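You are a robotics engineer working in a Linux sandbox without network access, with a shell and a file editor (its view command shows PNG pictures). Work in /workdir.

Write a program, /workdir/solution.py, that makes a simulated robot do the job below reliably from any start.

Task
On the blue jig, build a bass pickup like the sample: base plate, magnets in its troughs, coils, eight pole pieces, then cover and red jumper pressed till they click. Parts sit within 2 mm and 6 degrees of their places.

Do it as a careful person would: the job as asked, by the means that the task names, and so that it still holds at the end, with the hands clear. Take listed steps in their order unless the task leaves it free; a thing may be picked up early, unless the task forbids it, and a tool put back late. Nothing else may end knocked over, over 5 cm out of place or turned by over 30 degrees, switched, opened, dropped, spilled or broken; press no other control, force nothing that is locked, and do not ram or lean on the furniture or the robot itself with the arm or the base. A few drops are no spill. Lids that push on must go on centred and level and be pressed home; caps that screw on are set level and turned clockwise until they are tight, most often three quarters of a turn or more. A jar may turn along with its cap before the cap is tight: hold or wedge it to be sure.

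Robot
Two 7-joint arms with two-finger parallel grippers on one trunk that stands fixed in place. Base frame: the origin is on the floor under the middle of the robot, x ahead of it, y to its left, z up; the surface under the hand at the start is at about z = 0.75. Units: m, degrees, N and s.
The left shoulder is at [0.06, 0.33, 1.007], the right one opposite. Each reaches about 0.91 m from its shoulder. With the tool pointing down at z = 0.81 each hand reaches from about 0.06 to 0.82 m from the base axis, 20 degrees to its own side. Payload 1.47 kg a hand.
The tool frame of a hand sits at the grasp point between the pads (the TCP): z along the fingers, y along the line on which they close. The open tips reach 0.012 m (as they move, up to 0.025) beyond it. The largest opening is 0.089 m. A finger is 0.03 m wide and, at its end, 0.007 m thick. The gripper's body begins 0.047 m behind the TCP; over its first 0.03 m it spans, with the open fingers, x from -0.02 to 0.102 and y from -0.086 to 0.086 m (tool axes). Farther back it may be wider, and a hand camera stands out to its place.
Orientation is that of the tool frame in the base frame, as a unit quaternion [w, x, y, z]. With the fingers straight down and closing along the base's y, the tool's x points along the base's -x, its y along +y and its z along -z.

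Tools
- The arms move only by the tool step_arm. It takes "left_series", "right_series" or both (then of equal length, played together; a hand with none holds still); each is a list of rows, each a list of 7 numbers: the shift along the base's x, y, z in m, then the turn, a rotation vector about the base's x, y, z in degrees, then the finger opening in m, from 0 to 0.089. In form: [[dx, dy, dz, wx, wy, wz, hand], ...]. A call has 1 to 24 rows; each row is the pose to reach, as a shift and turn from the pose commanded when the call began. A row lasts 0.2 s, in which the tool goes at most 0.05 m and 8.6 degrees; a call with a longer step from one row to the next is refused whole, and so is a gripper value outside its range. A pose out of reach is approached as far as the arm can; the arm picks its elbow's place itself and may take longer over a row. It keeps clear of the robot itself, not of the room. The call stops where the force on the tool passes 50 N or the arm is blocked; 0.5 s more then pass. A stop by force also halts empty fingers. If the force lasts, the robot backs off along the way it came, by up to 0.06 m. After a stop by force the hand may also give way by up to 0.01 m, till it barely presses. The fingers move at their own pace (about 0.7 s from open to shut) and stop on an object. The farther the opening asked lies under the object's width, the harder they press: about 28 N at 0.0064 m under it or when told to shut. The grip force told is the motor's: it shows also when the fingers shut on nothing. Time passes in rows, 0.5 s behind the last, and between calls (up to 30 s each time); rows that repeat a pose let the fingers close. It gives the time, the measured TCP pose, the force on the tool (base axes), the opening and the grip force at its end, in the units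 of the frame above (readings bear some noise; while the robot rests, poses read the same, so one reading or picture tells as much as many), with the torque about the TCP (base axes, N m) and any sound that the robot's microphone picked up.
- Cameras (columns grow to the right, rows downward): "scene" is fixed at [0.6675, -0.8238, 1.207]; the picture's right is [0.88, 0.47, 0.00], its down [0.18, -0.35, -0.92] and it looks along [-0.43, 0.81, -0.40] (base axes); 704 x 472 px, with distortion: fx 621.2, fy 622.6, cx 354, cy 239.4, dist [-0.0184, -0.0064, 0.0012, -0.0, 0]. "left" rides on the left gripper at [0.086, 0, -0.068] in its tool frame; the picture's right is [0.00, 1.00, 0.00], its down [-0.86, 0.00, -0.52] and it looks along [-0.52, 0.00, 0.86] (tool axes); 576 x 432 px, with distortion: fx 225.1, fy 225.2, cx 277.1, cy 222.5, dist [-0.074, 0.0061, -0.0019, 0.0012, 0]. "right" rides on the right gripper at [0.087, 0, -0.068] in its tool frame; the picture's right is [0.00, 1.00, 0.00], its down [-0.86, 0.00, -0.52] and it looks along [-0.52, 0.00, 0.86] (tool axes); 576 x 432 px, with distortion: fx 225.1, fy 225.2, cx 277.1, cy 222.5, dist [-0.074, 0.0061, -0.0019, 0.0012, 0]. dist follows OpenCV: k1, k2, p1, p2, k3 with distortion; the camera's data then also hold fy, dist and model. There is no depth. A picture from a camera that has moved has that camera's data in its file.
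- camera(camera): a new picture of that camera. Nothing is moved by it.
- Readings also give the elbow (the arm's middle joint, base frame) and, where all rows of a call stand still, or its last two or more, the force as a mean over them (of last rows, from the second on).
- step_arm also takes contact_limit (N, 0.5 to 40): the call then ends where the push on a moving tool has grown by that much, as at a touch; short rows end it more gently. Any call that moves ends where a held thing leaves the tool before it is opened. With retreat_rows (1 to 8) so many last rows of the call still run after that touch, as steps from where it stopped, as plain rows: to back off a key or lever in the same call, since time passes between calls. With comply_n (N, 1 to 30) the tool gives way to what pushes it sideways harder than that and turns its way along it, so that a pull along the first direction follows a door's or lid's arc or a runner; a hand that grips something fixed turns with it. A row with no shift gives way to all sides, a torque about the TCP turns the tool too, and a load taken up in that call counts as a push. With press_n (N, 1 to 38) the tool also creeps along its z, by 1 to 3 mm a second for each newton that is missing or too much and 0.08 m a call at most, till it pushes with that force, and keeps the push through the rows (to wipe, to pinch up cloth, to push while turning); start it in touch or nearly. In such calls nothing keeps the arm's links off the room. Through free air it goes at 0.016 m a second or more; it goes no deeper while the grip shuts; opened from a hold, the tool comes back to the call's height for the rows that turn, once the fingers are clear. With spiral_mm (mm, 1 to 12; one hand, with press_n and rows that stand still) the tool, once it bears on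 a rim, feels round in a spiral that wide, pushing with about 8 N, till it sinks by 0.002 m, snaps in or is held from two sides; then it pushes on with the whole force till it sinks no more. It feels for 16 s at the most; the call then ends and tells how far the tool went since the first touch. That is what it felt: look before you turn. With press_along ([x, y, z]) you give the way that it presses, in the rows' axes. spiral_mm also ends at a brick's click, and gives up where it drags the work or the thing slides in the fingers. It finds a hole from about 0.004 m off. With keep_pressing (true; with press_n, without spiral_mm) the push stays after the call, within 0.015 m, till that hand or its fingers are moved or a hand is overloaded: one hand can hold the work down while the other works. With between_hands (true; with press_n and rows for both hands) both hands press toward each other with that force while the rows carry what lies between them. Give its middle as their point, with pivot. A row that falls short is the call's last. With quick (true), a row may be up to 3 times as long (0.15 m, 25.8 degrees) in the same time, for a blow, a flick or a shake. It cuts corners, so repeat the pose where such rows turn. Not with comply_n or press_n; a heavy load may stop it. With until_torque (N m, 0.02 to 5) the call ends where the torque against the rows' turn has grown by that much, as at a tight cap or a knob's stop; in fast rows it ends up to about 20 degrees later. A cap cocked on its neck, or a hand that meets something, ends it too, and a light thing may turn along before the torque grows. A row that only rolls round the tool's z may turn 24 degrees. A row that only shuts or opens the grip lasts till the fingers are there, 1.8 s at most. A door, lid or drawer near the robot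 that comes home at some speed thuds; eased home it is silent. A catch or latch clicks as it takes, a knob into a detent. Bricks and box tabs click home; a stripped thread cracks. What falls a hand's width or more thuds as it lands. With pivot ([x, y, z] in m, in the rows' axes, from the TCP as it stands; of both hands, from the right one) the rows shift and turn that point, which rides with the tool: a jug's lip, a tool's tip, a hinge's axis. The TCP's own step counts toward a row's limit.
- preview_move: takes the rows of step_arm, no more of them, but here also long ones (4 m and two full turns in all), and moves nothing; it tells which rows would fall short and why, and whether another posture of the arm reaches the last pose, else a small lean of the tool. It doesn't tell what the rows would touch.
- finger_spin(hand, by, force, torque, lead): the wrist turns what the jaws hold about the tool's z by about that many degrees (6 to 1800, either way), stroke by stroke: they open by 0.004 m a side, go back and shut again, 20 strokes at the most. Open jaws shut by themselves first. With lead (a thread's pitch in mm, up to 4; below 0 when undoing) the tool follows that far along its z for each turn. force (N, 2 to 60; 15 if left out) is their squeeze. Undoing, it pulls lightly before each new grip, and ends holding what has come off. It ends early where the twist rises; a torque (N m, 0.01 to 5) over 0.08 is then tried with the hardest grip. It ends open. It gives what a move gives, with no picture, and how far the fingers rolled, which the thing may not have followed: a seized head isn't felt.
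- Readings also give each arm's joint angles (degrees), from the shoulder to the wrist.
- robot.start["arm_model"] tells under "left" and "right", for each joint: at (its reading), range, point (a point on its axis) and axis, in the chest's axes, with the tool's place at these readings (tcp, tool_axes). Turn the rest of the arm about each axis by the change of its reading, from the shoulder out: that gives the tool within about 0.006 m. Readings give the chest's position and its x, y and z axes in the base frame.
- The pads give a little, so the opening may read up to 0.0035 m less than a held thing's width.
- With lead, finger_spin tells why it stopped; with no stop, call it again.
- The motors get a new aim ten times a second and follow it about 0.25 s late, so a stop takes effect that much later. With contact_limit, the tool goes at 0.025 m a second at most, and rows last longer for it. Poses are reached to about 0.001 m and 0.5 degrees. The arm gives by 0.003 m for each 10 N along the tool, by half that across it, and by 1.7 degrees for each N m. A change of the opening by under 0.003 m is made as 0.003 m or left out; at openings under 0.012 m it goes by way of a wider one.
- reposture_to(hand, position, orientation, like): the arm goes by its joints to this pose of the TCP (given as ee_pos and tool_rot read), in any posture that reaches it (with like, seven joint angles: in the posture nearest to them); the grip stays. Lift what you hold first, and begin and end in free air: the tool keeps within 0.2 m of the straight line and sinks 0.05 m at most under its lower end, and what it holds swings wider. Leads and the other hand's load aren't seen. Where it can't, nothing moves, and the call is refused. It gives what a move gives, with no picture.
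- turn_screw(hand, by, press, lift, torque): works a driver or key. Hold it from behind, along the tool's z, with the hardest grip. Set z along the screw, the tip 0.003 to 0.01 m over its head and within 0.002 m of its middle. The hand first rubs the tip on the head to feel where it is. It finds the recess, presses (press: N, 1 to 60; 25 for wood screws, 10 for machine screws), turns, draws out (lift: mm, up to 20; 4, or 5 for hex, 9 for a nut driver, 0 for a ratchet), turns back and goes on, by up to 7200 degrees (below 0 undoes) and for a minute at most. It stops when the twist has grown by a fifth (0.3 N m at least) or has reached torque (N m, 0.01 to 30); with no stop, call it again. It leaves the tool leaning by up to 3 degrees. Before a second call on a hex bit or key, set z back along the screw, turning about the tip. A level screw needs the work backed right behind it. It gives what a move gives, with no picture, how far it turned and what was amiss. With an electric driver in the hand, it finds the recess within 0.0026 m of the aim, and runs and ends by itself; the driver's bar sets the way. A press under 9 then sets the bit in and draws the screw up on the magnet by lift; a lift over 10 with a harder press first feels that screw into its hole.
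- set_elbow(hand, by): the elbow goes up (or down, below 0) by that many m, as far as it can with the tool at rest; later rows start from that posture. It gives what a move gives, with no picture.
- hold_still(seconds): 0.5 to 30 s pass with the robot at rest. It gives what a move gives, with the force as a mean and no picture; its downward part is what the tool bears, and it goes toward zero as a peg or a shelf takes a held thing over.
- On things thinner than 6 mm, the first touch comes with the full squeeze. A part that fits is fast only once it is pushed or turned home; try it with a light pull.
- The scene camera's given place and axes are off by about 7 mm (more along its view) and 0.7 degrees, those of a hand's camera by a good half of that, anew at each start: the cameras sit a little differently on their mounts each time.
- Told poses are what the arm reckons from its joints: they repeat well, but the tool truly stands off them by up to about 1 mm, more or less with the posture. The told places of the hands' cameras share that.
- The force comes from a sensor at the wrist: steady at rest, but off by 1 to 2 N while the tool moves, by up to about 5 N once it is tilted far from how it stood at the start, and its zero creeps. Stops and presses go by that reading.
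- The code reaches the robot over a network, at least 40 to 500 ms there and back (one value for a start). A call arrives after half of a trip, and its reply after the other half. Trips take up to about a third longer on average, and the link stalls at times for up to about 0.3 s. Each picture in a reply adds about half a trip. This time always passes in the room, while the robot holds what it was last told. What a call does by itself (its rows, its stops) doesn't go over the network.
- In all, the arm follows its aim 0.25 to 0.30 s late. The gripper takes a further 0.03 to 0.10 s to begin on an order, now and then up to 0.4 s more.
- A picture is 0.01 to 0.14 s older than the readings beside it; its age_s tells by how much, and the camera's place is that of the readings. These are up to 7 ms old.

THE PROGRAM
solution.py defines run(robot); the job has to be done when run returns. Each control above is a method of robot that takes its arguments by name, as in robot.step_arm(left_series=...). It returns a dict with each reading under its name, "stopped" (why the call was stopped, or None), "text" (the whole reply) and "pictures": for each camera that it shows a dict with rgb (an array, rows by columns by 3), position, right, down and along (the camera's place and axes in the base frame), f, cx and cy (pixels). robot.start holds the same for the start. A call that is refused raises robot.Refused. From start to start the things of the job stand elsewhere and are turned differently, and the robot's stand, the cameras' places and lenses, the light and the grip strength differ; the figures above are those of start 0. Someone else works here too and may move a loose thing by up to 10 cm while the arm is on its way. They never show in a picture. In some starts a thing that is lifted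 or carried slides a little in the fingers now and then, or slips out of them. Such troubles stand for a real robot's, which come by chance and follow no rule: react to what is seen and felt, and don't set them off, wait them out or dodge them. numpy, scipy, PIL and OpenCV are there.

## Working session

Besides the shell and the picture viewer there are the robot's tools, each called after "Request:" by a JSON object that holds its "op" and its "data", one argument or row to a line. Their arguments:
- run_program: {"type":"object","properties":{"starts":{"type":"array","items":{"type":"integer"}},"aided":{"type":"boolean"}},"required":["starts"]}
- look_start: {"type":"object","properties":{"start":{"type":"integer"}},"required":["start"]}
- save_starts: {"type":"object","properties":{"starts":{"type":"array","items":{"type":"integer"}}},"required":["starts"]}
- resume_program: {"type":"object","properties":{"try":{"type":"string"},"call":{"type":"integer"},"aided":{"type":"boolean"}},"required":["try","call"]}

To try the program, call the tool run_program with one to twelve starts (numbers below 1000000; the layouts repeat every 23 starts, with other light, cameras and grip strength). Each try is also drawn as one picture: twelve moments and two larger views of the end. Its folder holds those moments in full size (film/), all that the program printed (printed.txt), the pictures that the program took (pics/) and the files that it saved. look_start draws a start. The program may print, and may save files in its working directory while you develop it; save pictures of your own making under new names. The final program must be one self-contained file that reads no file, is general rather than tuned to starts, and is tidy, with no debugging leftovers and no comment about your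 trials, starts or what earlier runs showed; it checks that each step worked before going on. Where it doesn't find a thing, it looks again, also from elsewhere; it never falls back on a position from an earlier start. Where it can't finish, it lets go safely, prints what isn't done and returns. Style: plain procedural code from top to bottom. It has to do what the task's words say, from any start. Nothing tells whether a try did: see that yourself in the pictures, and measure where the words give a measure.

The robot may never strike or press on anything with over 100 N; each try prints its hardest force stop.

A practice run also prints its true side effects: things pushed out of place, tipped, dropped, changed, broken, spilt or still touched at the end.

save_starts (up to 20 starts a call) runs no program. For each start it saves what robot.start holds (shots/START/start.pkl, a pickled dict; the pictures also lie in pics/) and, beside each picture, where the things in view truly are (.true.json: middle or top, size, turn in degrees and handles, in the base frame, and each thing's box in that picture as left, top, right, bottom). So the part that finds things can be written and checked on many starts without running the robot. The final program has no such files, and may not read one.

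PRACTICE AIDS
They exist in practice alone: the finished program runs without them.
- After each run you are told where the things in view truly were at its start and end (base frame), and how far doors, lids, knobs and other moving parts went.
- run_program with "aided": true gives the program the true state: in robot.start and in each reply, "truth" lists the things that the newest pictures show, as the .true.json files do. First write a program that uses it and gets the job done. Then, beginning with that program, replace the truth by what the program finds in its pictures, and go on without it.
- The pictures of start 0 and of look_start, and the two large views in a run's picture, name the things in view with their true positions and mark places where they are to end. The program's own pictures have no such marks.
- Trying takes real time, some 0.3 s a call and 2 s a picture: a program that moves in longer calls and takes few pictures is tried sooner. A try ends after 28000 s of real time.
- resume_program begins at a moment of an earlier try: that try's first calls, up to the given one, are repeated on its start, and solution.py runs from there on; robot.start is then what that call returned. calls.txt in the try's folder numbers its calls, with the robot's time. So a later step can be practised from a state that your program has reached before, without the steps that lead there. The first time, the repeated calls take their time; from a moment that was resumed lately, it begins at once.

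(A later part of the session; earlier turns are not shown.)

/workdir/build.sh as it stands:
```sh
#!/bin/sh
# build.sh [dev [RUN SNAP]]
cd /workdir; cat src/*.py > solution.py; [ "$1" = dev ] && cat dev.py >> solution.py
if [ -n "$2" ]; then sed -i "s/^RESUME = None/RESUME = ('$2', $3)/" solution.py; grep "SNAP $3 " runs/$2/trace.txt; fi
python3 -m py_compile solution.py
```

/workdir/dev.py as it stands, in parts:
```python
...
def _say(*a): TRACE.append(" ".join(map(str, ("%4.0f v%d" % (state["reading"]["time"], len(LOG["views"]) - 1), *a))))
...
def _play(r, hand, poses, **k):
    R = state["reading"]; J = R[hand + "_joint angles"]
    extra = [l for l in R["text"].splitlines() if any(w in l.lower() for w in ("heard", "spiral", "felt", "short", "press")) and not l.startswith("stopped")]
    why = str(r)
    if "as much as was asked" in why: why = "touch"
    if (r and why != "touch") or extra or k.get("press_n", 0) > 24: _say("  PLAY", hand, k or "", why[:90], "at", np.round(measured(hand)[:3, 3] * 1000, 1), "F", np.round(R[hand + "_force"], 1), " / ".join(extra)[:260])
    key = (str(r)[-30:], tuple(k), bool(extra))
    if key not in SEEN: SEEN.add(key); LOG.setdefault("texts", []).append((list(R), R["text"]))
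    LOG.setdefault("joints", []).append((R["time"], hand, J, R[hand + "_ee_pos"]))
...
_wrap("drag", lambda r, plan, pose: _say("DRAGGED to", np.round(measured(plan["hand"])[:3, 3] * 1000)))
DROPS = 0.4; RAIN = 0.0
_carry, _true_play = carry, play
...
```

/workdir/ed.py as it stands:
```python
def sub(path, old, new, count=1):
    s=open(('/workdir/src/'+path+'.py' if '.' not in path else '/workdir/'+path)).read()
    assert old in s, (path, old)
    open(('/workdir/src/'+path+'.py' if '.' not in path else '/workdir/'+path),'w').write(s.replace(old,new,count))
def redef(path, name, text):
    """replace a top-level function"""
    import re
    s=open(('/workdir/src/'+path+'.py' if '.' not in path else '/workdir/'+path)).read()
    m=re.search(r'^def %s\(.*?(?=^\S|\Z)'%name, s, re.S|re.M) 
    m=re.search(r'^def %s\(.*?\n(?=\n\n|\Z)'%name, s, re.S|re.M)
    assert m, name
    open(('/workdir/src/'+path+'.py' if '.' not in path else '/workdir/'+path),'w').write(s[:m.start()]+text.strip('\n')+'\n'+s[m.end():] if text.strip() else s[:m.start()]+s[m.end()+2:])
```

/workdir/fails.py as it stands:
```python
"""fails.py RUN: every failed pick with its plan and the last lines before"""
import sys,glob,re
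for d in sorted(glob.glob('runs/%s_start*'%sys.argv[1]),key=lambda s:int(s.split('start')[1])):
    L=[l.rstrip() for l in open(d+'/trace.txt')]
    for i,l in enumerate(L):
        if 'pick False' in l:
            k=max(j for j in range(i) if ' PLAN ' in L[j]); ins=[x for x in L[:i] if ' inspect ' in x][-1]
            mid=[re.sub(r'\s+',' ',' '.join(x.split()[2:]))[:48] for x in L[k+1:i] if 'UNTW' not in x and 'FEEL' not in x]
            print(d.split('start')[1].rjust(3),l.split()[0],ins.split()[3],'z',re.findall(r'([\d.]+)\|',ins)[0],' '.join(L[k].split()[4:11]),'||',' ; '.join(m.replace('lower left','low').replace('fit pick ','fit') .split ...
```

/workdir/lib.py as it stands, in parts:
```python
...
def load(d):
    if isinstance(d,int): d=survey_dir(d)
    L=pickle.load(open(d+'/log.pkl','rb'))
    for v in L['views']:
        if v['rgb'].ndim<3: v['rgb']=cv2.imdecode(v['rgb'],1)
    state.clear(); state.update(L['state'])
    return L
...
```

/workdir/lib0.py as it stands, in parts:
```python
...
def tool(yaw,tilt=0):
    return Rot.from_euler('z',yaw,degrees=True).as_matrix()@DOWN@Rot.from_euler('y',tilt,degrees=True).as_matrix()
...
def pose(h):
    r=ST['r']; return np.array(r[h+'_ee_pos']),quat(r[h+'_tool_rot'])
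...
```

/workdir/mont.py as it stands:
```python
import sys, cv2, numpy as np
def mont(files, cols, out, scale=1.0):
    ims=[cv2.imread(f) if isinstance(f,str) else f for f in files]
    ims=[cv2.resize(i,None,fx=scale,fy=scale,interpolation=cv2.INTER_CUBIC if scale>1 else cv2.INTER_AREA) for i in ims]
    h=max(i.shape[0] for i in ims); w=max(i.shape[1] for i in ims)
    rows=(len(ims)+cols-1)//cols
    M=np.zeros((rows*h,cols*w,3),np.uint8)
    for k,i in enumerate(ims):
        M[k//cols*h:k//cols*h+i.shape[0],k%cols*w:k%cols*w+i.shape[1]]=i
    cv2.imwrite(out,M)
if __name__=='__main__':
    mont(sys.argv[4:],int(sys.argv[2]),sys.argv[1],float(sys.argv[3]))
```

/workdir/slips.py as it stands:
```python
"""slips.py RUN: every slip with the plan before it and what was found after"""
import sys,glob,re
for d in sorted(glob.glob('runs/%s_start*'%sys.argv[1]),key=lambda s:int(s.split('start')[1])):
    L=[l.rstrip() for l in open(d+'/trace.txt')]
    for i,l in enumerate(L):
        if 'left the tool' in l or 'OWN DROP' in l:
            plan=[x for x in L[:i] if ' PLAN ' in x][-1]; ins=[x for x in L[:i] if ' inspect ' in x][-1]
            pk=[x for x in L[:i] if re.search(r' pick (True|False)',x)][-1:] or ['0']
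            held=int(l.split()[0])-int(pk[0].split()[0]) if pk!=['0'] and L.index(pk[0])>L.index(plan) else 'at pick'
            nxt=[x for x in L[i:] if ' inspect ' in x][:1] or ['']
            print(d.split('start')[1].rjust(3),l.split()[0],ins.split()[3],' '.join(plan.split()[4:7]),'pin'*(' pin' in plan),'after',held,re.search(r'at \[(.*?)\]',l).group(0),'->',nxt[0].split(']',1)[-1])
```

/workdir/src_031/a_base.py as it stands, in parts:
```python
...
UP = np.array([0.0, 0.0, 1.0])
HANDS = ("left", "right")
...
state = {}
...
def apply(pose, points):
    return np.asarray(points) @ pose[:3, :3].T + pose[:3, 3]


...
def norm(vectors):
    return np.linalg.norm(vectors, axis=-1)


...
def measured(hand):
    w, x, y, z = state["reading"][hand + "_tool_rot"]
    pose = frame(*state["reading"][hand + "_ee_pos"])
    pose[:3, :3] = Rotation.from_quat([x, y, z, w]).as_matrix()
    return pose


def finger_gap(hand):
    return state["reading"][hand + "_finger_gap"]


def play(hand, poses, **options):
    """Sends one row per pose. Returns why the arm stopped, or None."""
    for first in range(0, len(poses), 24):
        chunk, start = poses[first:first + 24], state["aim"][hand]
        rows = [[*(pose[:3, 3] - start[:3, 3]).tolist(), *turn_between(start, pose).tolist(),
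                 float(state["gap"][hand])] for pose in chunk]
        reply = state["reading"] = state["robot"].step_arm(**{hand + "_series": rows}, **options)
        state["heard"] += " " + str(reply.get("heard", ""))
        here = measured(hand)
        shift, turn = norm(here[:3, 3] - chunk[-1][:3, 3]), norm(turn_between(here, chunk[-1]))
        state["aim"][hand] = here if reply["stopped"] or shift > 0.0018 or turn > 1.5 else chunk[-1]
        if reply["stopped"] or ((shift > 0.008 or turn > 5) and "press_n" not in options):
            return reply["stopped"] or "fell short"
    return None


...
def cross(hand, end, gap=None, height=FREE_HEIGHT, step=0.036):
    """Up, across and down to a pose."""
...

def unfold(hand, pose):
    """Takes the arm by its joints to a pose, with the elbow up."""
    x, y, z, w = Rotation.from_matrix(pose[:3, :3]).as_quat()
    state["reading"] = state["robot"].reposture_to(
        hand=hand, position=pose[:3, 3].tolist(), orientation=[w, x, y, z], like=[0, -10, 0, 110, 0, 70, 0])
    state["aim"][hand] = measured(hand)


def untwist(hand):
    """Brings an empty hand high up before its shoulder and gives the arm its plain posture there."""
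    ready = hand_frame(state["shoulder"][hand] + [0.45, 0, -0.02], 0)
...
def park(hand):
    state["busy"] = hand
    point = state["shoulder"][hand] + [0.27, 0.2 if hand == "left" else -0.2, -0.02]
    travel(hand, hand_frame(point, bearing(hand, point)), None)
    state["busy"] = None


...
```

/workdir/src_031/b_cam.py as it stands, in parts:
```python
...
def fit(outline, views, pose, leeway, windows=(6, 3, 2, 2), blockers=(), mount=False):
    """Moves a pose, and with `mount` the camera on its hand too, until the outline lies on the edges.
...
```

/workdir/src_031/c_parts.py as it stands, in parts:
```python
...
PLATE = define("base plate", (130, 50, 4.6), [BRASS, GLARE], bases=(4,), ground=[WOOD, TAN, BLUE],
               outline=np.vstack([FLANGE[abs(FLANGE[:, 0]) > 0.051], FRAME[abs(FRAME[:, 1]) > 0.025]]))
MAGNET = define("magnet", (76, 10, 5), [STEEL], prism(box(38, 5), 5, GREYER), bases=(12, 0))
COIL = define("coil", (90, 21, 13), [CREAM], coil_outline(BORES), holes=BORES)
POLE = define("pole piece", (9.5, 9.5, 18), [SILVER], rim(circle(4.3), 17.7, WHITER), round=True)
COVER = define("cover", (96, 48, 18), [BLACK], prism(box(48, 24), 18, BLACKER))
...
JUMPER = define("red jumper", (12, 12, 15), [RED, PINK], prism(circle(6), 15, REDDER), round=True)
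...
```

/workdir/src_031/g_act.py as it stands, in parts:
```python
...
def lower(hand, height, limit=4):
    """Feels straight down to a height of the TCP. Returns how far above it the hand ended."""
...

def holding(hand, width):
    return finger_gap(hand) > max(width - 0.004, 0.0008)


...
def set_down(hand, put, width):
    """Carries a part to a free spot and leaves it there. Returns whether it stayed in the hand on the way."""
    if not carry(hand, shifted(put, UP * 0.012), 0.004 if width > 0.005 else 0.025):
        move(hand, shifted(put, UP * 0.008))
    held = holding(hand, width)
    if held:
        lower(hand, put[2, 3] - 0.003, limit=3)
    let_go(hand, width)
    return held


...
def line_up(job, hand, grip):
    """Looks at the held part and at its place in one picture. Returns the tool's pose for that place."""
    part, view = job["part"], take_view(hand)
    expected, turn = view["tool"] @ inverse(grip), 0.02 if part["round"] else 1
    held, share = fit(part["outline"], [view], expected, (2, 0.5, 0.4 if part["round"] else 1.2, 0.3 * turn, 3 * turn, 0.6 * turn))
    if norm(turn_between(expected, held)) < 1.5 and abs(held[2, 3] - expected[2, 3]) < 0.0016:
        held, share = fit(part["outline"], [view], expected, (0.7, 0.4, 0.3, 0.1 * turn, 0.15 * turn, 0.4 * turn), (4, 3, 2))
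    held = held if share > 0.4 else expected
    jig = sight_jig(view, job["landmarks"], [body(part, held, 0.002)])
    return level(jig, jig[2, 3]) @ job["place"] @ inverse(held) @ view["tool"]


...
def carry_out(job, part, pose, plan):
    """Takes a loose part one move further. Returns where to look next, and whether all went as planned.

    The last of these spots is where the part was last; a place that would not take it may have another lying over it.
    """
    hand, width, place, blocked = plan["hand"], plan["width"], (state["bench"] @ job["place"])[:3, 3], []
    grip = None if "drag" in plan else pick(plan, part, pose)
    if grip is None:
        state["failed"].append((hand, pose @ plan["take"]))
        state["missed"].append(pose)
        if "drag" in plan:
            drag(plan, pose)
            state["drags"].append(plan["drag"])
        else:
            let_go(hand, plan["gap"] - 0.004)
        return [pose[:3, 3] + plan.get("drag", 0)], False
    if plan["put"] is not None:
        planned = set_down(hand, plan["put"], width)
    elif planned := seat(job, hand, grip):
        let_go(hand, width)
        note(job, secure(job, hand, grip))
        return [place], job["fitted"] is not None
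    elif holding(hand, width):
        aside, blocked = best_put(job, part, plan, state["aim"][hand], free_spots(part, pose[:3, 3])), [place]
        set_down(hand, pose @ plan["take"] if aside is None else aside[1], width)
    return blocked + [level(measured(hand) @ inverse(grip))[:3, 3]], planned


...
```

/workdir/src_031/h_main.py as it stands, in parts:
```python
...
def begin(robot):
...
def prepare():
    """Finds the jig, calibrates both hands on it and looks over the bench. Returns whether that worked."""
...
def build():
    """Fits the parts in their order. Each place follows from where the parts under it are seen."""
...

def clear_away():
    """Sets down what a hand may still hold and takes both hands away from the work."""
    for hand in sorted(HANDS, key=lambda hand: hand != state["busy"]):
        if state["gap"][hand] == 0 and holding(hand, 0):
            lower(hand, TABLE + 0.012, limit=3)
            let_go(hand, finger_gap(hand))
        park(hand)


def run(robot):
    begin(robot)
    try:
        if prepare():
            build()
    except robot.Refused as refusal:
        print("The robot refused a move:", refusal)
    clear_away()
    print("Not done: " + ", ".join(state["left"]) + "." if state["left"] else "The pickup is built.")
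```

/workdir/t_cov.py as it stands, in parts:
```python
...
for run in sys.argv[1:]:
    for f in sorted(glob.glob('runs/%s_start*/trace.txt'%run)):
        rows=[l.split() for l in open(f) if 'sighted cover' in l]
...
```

```bash
cd /workdir && cat > t_held.py <<'E'
"""t_held.py RUNS: how well line_up finds the held part"""
from lib import *
import collections
KIND={len(p['outline']):(p,n) for p,n in ((MAGNET,'magnet bar'),(COIL,'wound coil'),(COVER,'pickup cover'),(POLE,'pole piece'),(JUMPER,'red jumper'),(PLATE,'base plate'))}
R=collections.defaultdict(list)
for run in sys.argv[1:]:
    for f in sorted(glob.glob('runs/%s_start*/log.pkl'%run)):
        L=pickle.load(open(f,'rb')); F=collections.defaultdict(list)
        for x in L['fits']: F[x[1][0]].append(x)
        for n,fs in F.items():
            H=[x for x in fs if x[0]=='line_up']; J=[x for x in fs if x[0]=='sight_jig']
            if not H or not J: continue
            part,name=[(p,m) for p,m in ((MAGNET,'magnet bar'),(COIL,'wound coil'),(COVER,'pickup cover'),(POLE,'pole piece'),(JUMPER,'red jumper'),(PLATE,'base plate')) if len(p['outline'])==len(H[0][2]) and np.allclose(p['outline'],H[0][2],atol=1e-5)][0]
            T=L['truth'][n]; tool=L['views'][n]['tool']; mid=[0,0,part['size'][2]/2]
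            jt=[t for TT in L['truth'][:40] for t in TT or [] if t['name']=='blue jig']
            t=sorted([t for t in T if t['name']==name],key=lambda t:norm(np.array(t['centre'])-apply(H[0][3],mid)))
            if not t or not jt or norm(np.array(t[0]['centre'])-apply(H[0][3],mid))>0.012: continue
            true=np.array(t[0]['centre'])-np.array(jt[0]['centre']); jig=J[0][4][:3,3]
            ax=np.array([np.cross(tool[:3,1],UP),tool[:3,1]])
            e=[ax@(apply(p,mid)-jig-true)*1000 for p in (H[0][3],H[0][4],H[-1][4])]
            R[name].append((np.array(e),H[0][5],H[-1][5],len(H),f[5:-8],n))
pickle.dump(dict(R),open('/tmp/held.pkl','wb'))
E
python3 t_held.py 025 030 031; cat > /tmp/y.py <<'E'
import pickle,numpy as np
R=pickle.load(open('/tmp/held.pkl','rb'))
def cur(e,s1,s2,k): return e[2] if s2>0.4 else e[0]
def mk(m,lo=0.4):
    def r(e,s1,s2,k):
        x,s=(e[2],s2) if s2>s1-m else (e[1],s1)
        return x if s>lo else e[0]
    return r
rules={'exp':lambda e,*a:e[0],'first':lambda e,s1,*a:e[1] if s1>0.4 else e[0],'cur':cur,'m.1':mk(.1),'m.2':mk(.2),'m.3':mk(.3),'m.2 lo.25':mk(.2,.25)}
for name,v in R.items():
    print(name,len(v))
    for k,r in rules.items():
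        E=np.array([r(*x[:4]) for x in v]); print('   %-10s'%k,'mean',np.round(E.mean(0),2),'rms',np.round(np.sqrt((E**2).mean(0)),2),'n>1.5:',(np.abs(E)>1.5).sum(0))
E
python3 /tmp/y.py
```

```text
base plate 36
   exp        mean [-0.38 -0.15] rms [1.19 0.9 ] n>1.5: [8 4]
   first      mean [0.06 0.08] rms [0.33 0.42] n>1.5: [0 0]
   cur        mean [-0.06  0.07] rms [0.36 0.42] n>1.5: [0 0]
   m.1        mean [-0.06  0.08] rms [0.36 0.42] n>1.5: [0 0]
   m.2        mean [-0.06  0.07] rms [0.36 0.42] n>1.5: [0 0]
   m.3        mean [-0.06  0.07] rms [0.36 0.42] n>1.5: [0 0]
   m.2 lo.25  mean [-0.06  0.07] rms [0.36 0.42] n>1.5: [0 0]
magnet bar 157
   exp        mean [-0.47 -0.06] rms [1.16 0.81] n>1.5: [32 12]
   first      mean [-0.24  0.02] rms [1.15 0.62] n>1.5: [20  4]
   cur        mean [-0.4   0.01] rms [1.31 0.66] n>1.5: [31  5]
   m.1        mean [-0.22  0.02] rms [1.17 0.64] n>1.5: [21  5]
   m.2        mean [-0.24  0.02] rms [1.2  0.64] n>1.5: [22  5]
   m.3        mean [-0.38  0.01] rms [1.29 0.66] n>1.5: [29  5]
   m.2 lo.25  mean [-0.23  0.02] rms [1.19 0.63] n>1.5: [21  4]
wound coil 99
   exp        mean [-0.58 -0.06] rms [1.32 1.01] n>1.5: [24 16]
   first      mean [-0.72  0.03] rms [0.87 0.54] n>1.5: [4 1]
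   cur        mean [-0.18  0.04] rms [0.68 0.55] n>1.5: [0 1]
   m.1        mean [-0.3   0.04] rms [0.73 0.54] n>1.5: [1 1]
   m.2        mean [-0.19  0.03] rms [0.68 0.54] n>1.5: [0 1]
   m.3        mean [-0.18  0.04] rms [0.68 0.55] n>1.5: [0 1]
   m.2 lo.25  mean [-0.19  0.03] rms [0.68 0.54] n>1.5: [0 1]
pole piece 353
   exp        mean [-1.04 -0.13] rms [1.81 1.03] n>1.5: [147  58]
   first      mean [-0.02 -0.12] rms [1.43 1.  ] n>1.5: [78 54]
   cur        mean [-0.96 -0.12] rms [1.78 1.02] n>1.5: [144  57]
   m.1        mean [-0.07 -0.12] rms [1.42 1.  ] n>1.5: [77 54]
   m.2        mean [-0.13 -0.12] rms [1.43 1.01] n>1.5: [78 54]
   m.3        mean [-0.2  -0.12] rms [1.47 1.01] n>1.5: [84 55]
   m.2 lo.25  mean [-0.   -0.13] rms [1.27 1.01] n>1.5: [66 55]
pickup cover 71
   exp        mean [-0.32  0.16] rms [1.16 1.1 ] n>1.5: [11  9]
   first      mean [-0.34  0.08] rms [1.24 0.5 ] n>1.5: [11  0]
   cur        mean [-0.18  0.13] rms [1.11 0.54] n>1.5: [8 1]
   m.1        mean [-0.18  0.13] rms [1.12 0.54] n>1.5: [8 1]
   m.2        mean [-0.17  0.13] rms [1.12 0.54] n>1.5: [8 1]
   m.3        mean [-0.18  0.13] rms [1.11 0.54] n>1.5: [8 1]
   m.2 lo.25  mean [-0.17  0.1 ] rms [1.13 0.48] n>1.5: [8 0]
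red jumper 46
   exp        mean [-0.08 -0.02] rms [1.06 1.13] n>1.5: [11  7]
   first      mean [ 0.16 -0.01] rms [0.88 1.12] n>1.5: [7 7]
   cur        mean [-0.06 -0.02] rms [1.06 1.13] n>1.5: [11  7]
   m.1        mean [ 0.15 -0.01] rms [0.87 1.12] n>1.5: [7 7]
   m.2        mean [ 0.03 -0.02] rms [0.91 1.13] n>1.5: [8 7]
   m.3        mean [ 0.03 -0.02] rms [0.93 1.13] n>1.5: [8 7]
   m.2 lo.25  mean [ 0.09 -0.02] rms [0.85 1.13] n>1.5: [7 7]
```

```bash
cd /workdir && python3 - <<'E'
from ed import *
sub('g_act','''        held, share = fit(part["outline"], [view], expected, (0.7, 0.4, 0.3, 0.1 * turn, 0.15 * turn, 0.4 * turn), (4, 3, 2))
    held = held if share > 0.4 else expected
''','''        unmoved = fit(part["outline"], [view], expected, (0.7, 0.4, 0.3, 0.1 * turn, 0.15 * turn, 0.4 * turn), (4, 3, 2))
        held, share = unmoved if unmoved[1] > share - 0.2 else (held, share)
    held = held if share > 0.25 else expected
''')
E
cat > /tmp/y2.py <<'E'
import pickle,numpy as np
R=pickle.load(open('/tmp/held.pkl','rb'))
for name,v in R.items():
    for e,s1,s2,k,f,n in v:
        x,s=(e[2],s2) if s2>s1-0.2 else (e[1],s1)
        if 0.25<s<=0.4 and np.abs(x).max()>np.abs(e[0]).max()+0.7: print(name,f,n,np.round(e.ravel(),1),round(s1,2),round(s2,2))
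E
python3 /tmp/y2.py; python3 slips.py 031 | awk '{print $1,$2,$3,$4,$8,$13,$14,$15,$16}' | grep -v -E "(PLATE|COIL|MAGNET|POLE|COVER|JUMPER) \[" | head; python3 fails.py 031
```

```text
159 1623 red fetch 5 824.4] -> None 
145 347 magnet z 759.6 direct tilt 0 skew 0 clash 2.0 || low 4.12 touch z 788.80 ; low 1.12 z 787.10 ||  gap 0.0 F [-0.2 -0.5  2.4]
147 243 magnet z 750.3 direct tilt 0 skew 0 clash 38.0 || low 3.00 touch z 779.20 ; low 2.99 touch z 779.30 ||  gap 18.9 F [-0.3  0.1  0.8]
149 543 pole z 750.1 fetch tilt 0 skew 0 clash 0.0 || fit16 [0.0 0.0 0.0|0.0 -0.0 0.0] 0.00 ||  gap 18.4 F [ 0.1 -0.4 -0.4]
151 691 coil z 750.2 fetch tilt 20 skew 0 clash 0.0 || fit174 [-0.0 -0.0 0.0|0.0 -0.0 -0.0] 0.00 ||  gap 29.5 F [ 0.9 -0.6 -0.1]
154 509 coil z 769.4 direct tilt 0 skew 0 clash 12.0 || low 2.30 z 806.20 ; low 3.44 touch z 798.70 ||  gap 30.5 F [-0.9  0.4 -0.1]
159 754 coil z 750.4 direct tilt 8 skew 0 clash 0.0 || fit174 [0.0 0.0 0.0|0.0 -0.0 0.0] 0.00 ||  gap 30.0 F [ 0.2  0.2 -0.2]
```

```bash
cd /workdir && grep -il "refus" runs/0[23]*/printed.txt | wc -l; grep -il "traceback" runs/0[23]*/printed.txt | tr '\n' ' '; sed -n '20,23p' runs/031_start159/calls.txt | cut -c1-400; grep -c UNTWIST runs/03*/trace.txt | tr '\n' ' ' | sed 's#runs/##g; s#/trace.txt##g; s#_start#/#g'; grep -h "PLAY" runs/03*/trace.txt | grep -v "press_n" | cut -c1-170 | sed 's/^ *[0-9]* v[0-9]* *//' | sed 's/[-0-9.]\+//g' | cut -c1-90 | sort | uniq -c | sort -rn | head
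```

```text
0
20 46.1 s step_arm
21 49.1 s step_arm
22 54.7 s step_arm
23 55.6 s step_arm
030/132:5 030/133:3 030/134:3 030/135:4 030/136:2 030/137:2 030/138:8 030/139:5 030/140:6 030/141:2 030/142:6 030/143:8 031/144:6 031/145:6 031/146:7 031/147:3 031/148:3 031/149:3 031/150:3 031/151:3 031/152:7 031/153:5 031/154:4 031/159:3       7 PLAY left  stopped in row  (left hand): the held thing left the tool; the commanded pose i
      2 PLAY right  stopped in row  (right hand): the held thing left the tool; the commanded pose
      1 PLAY right  fell short at [    ] F [    ] right hand out of reach, approached as far as th
      1 PLAY right  fell short at [    ] F [     ] right hand out of reach, approached as far as t
```

```bash
cd /workdir && cat t_moved.py | head -30; python3 t_moved.py 029 030 031 | cut -c1-150 | tail -30
```

```text
import pickle,glob,sys,numpy as np,re
for run in sys.argv[1:]:
  for d in sorted(glob.glob('runs/%s_start*'%run)):
    L=pickle.load(open(d+'/log.pkl','rb')); k=int(d.split('start')[1])
    tr=open(d+'/trace.txt').read().splitlines()
    first={}
    for l in tr:
        if ' inspect ' in l: cur=l.split()[3]
        if '  lower' in l and 'cur' in dir(): first.setdefault(cur,int(l.split()[1][1:]))
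    for name,key in (('base plate','base'),('pickup cover','cover'),('red jumper','red'),('wound coil','coil'),('magnet bar','magnet'),('pole piece','pole')):
        P=[]
        for n,T in enumerate(L['truth'][:first.get(key,0)+1]):
            for t in T or []:
                if t['name']==name and not any(np.linalg.norm(np.subtract(t['centre'],p)[:2])<0.015 for _,p,_ in P): P.append((n,t['centre'],t['yaw']))
        cnt={'coil':2,'magnet':2,'pole':8}.get(key,1)
        if len(P)>cnt:
            sh=lambda p:min(np.hypot(p[0]-0.06,abs(p[1])-0.33),9)
            print(run,k,k%23,key,[(n,np.round(np.array(p[:2])*1000).astype(int).tolist(),int(y),'%.2f'%sh(p)) for n,p,y in (P if cnt<8 else P[8:])], 'd %.0f'%(1000*np.linalg.norm(np.subtract(P[0][1],P[-1][1]))) if cnt==1 else '')
029 123 8 base [(0, [798, 196], -142, '0.75'), (28, [877, 177], -130, '0.83')] d 82
029 126 11 base [(0, [677, 390], 8, '0.62'), (30, [727, 448], 9, '0.68')] d 77
030 134 19 pole [(65, [501, 15], 19, '0.54')] 
031 145 7 coil [(0, [822, 110], -36, '0.79'), (0, [728, 228], -45, '0.68'), (32, [736, 171], -48, '0.69')] 
031 148 10 pole [(78, [522, 16], 62, '0.56'), (79, [506, 13], 62, '0.55')] 
031 149 11 pole [(74, [526, -269], -20, '0.47')] 
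031 153 15 base [(0, [880, 191], 60, '0.83'), (28, [886, 140], 58, '0.85')] d 52
```

```bash
cd /workdir && python3 - <<'E'
from ed import *
sub('a_base','''        reply = state["reading"] = state["robot"].step_arm(**{hand + "_series": rows}, **options)
''','''        try:
            reply = state["reading"] = state["robot"].step_arm(**{hand + "_series": rows}, **options)
        except state["robot"].Refused:
            return "refused"
''')
redef('a_base','unfold','''def unfold(hand, pose):
    """Takes the arm to a pose by its joints, with the elbow up, or else on a straight line."""
    x, y, z, w = Rotation.from_matrix(pose[:3, :3]).as_quat()
    try:
        state["reading"] = state["robot"].reposture_to(
            hand=hand, position=pose[:3, 3].tolist(), orientation=[w, x, y, z], like=[0, -10, 0, 110, 0, 70, 0])
        state["aim"][hand] = measured(hand)
    except state["robot"].Refused:
        cross(hand, pose)
''')
redef('g_act','holding','''def holding(hand, width=0.0):
    return finger_gap(hand) > max(width - 0.004, 0.0008)
''')
sub('g_act','''    held = holding(hand, width)
    if held:
        lower(''','''    held = holding(hand, width)
    if holding(hand):
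        lower(''')
sub('g_act','''    elif holding(hand, width):
        aside, blocked''','''    elif holding(hand):
        aside, blocked''')
redef('h_main','clear_away','')
redef('h_main','run','''def run(robot):
    begin(robot)
    if prepare():
        build()
    for hand in sorted(HANDS, key=lambda hand: hand != state["busy"]):
        park(hand)
    print("Not done: " + ", ".join(state["left"]) + "." if state["left"] else "The pickup is built.")
''')
sub('dev.py','''    if (r and why != "touch")''','''    if r == "refused": _say("REFUSED")
    if (r and why != "touch")''')
E
tail -22 src/h_main.py | cut -c1-100; grep -h "^ *[0-9]* v[0-9]* pick False" runs/0[23]*/trace.txt | grep -o "gap [0-9.]*" | sort | uniq -c | sort -k3 -n | head -12
```

```text
        marks = carried(coil["fitted"], coil_outline(BORES[k:]))
        poles.append(step([POLE, LYING_POLE], coil["fitted"] @ frame(BORES[k][0] * MM), marks, floor
    if not fit_all("pole pieces", poles):
        return

    views = views_of_jig(state["busy"])
    middle = np.mean([coil["fitted"] if (seen := sighted(coil, views)) is None else seen for coil in
    cover = step([COVER, EMPTY_COVER], level(middle, JIG_TOP + 4.6 * MM), None, floor=5, entry=16, c
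    if not fit_all("cover", [cover]):
        return

    fit_all("red jumper", [step([JUMPER, LYING_JUMPER], plate @ frame(*TERMINAL[:2], 5.5 * MM), land
                                floor=5, entry=7.5, clear=4, hover=19.5, clicks=True, offset=8)])


def run(robot):
    begin(robot)
    if prepare():
        build()
    for hand in sorted(HANDS, key=lambda hand: hand != state["busy"]):
        park(hand)
    print("Not done: " + ", ".join(state["left"]) + "." if state["left"] else "The pickup is built."
     45 gap 0.0
      1 gap 4.3
      1 gap 8.0
      1 gap 12.0
      1 gap 12.7
      7 gap 13.2
      1 gap 13.5
      9 gap 13.6
      2 gap 13.7
      1 gap 14.3
      1 gap 16.5
      1 gap 17.9
```

```bash
cd /workdir && python3 - <<'E'
from ed import *
sub('g_act','def holding(hand, width=0.0):','def holding(hand, width):')
sub('g_act','''    if holding(hand):
        lower(''','''    if held:
        lower(''')
sub('g_act','    elif holding(hand):','    elif holding(hand, width):')
E
sed -i 's/^DROPS = 0.4; RAIN = 0.0/DROPS = 0.55; RAIN = 0.15/' dev.py; ./build.sh dev
```

```text
(no output)
```

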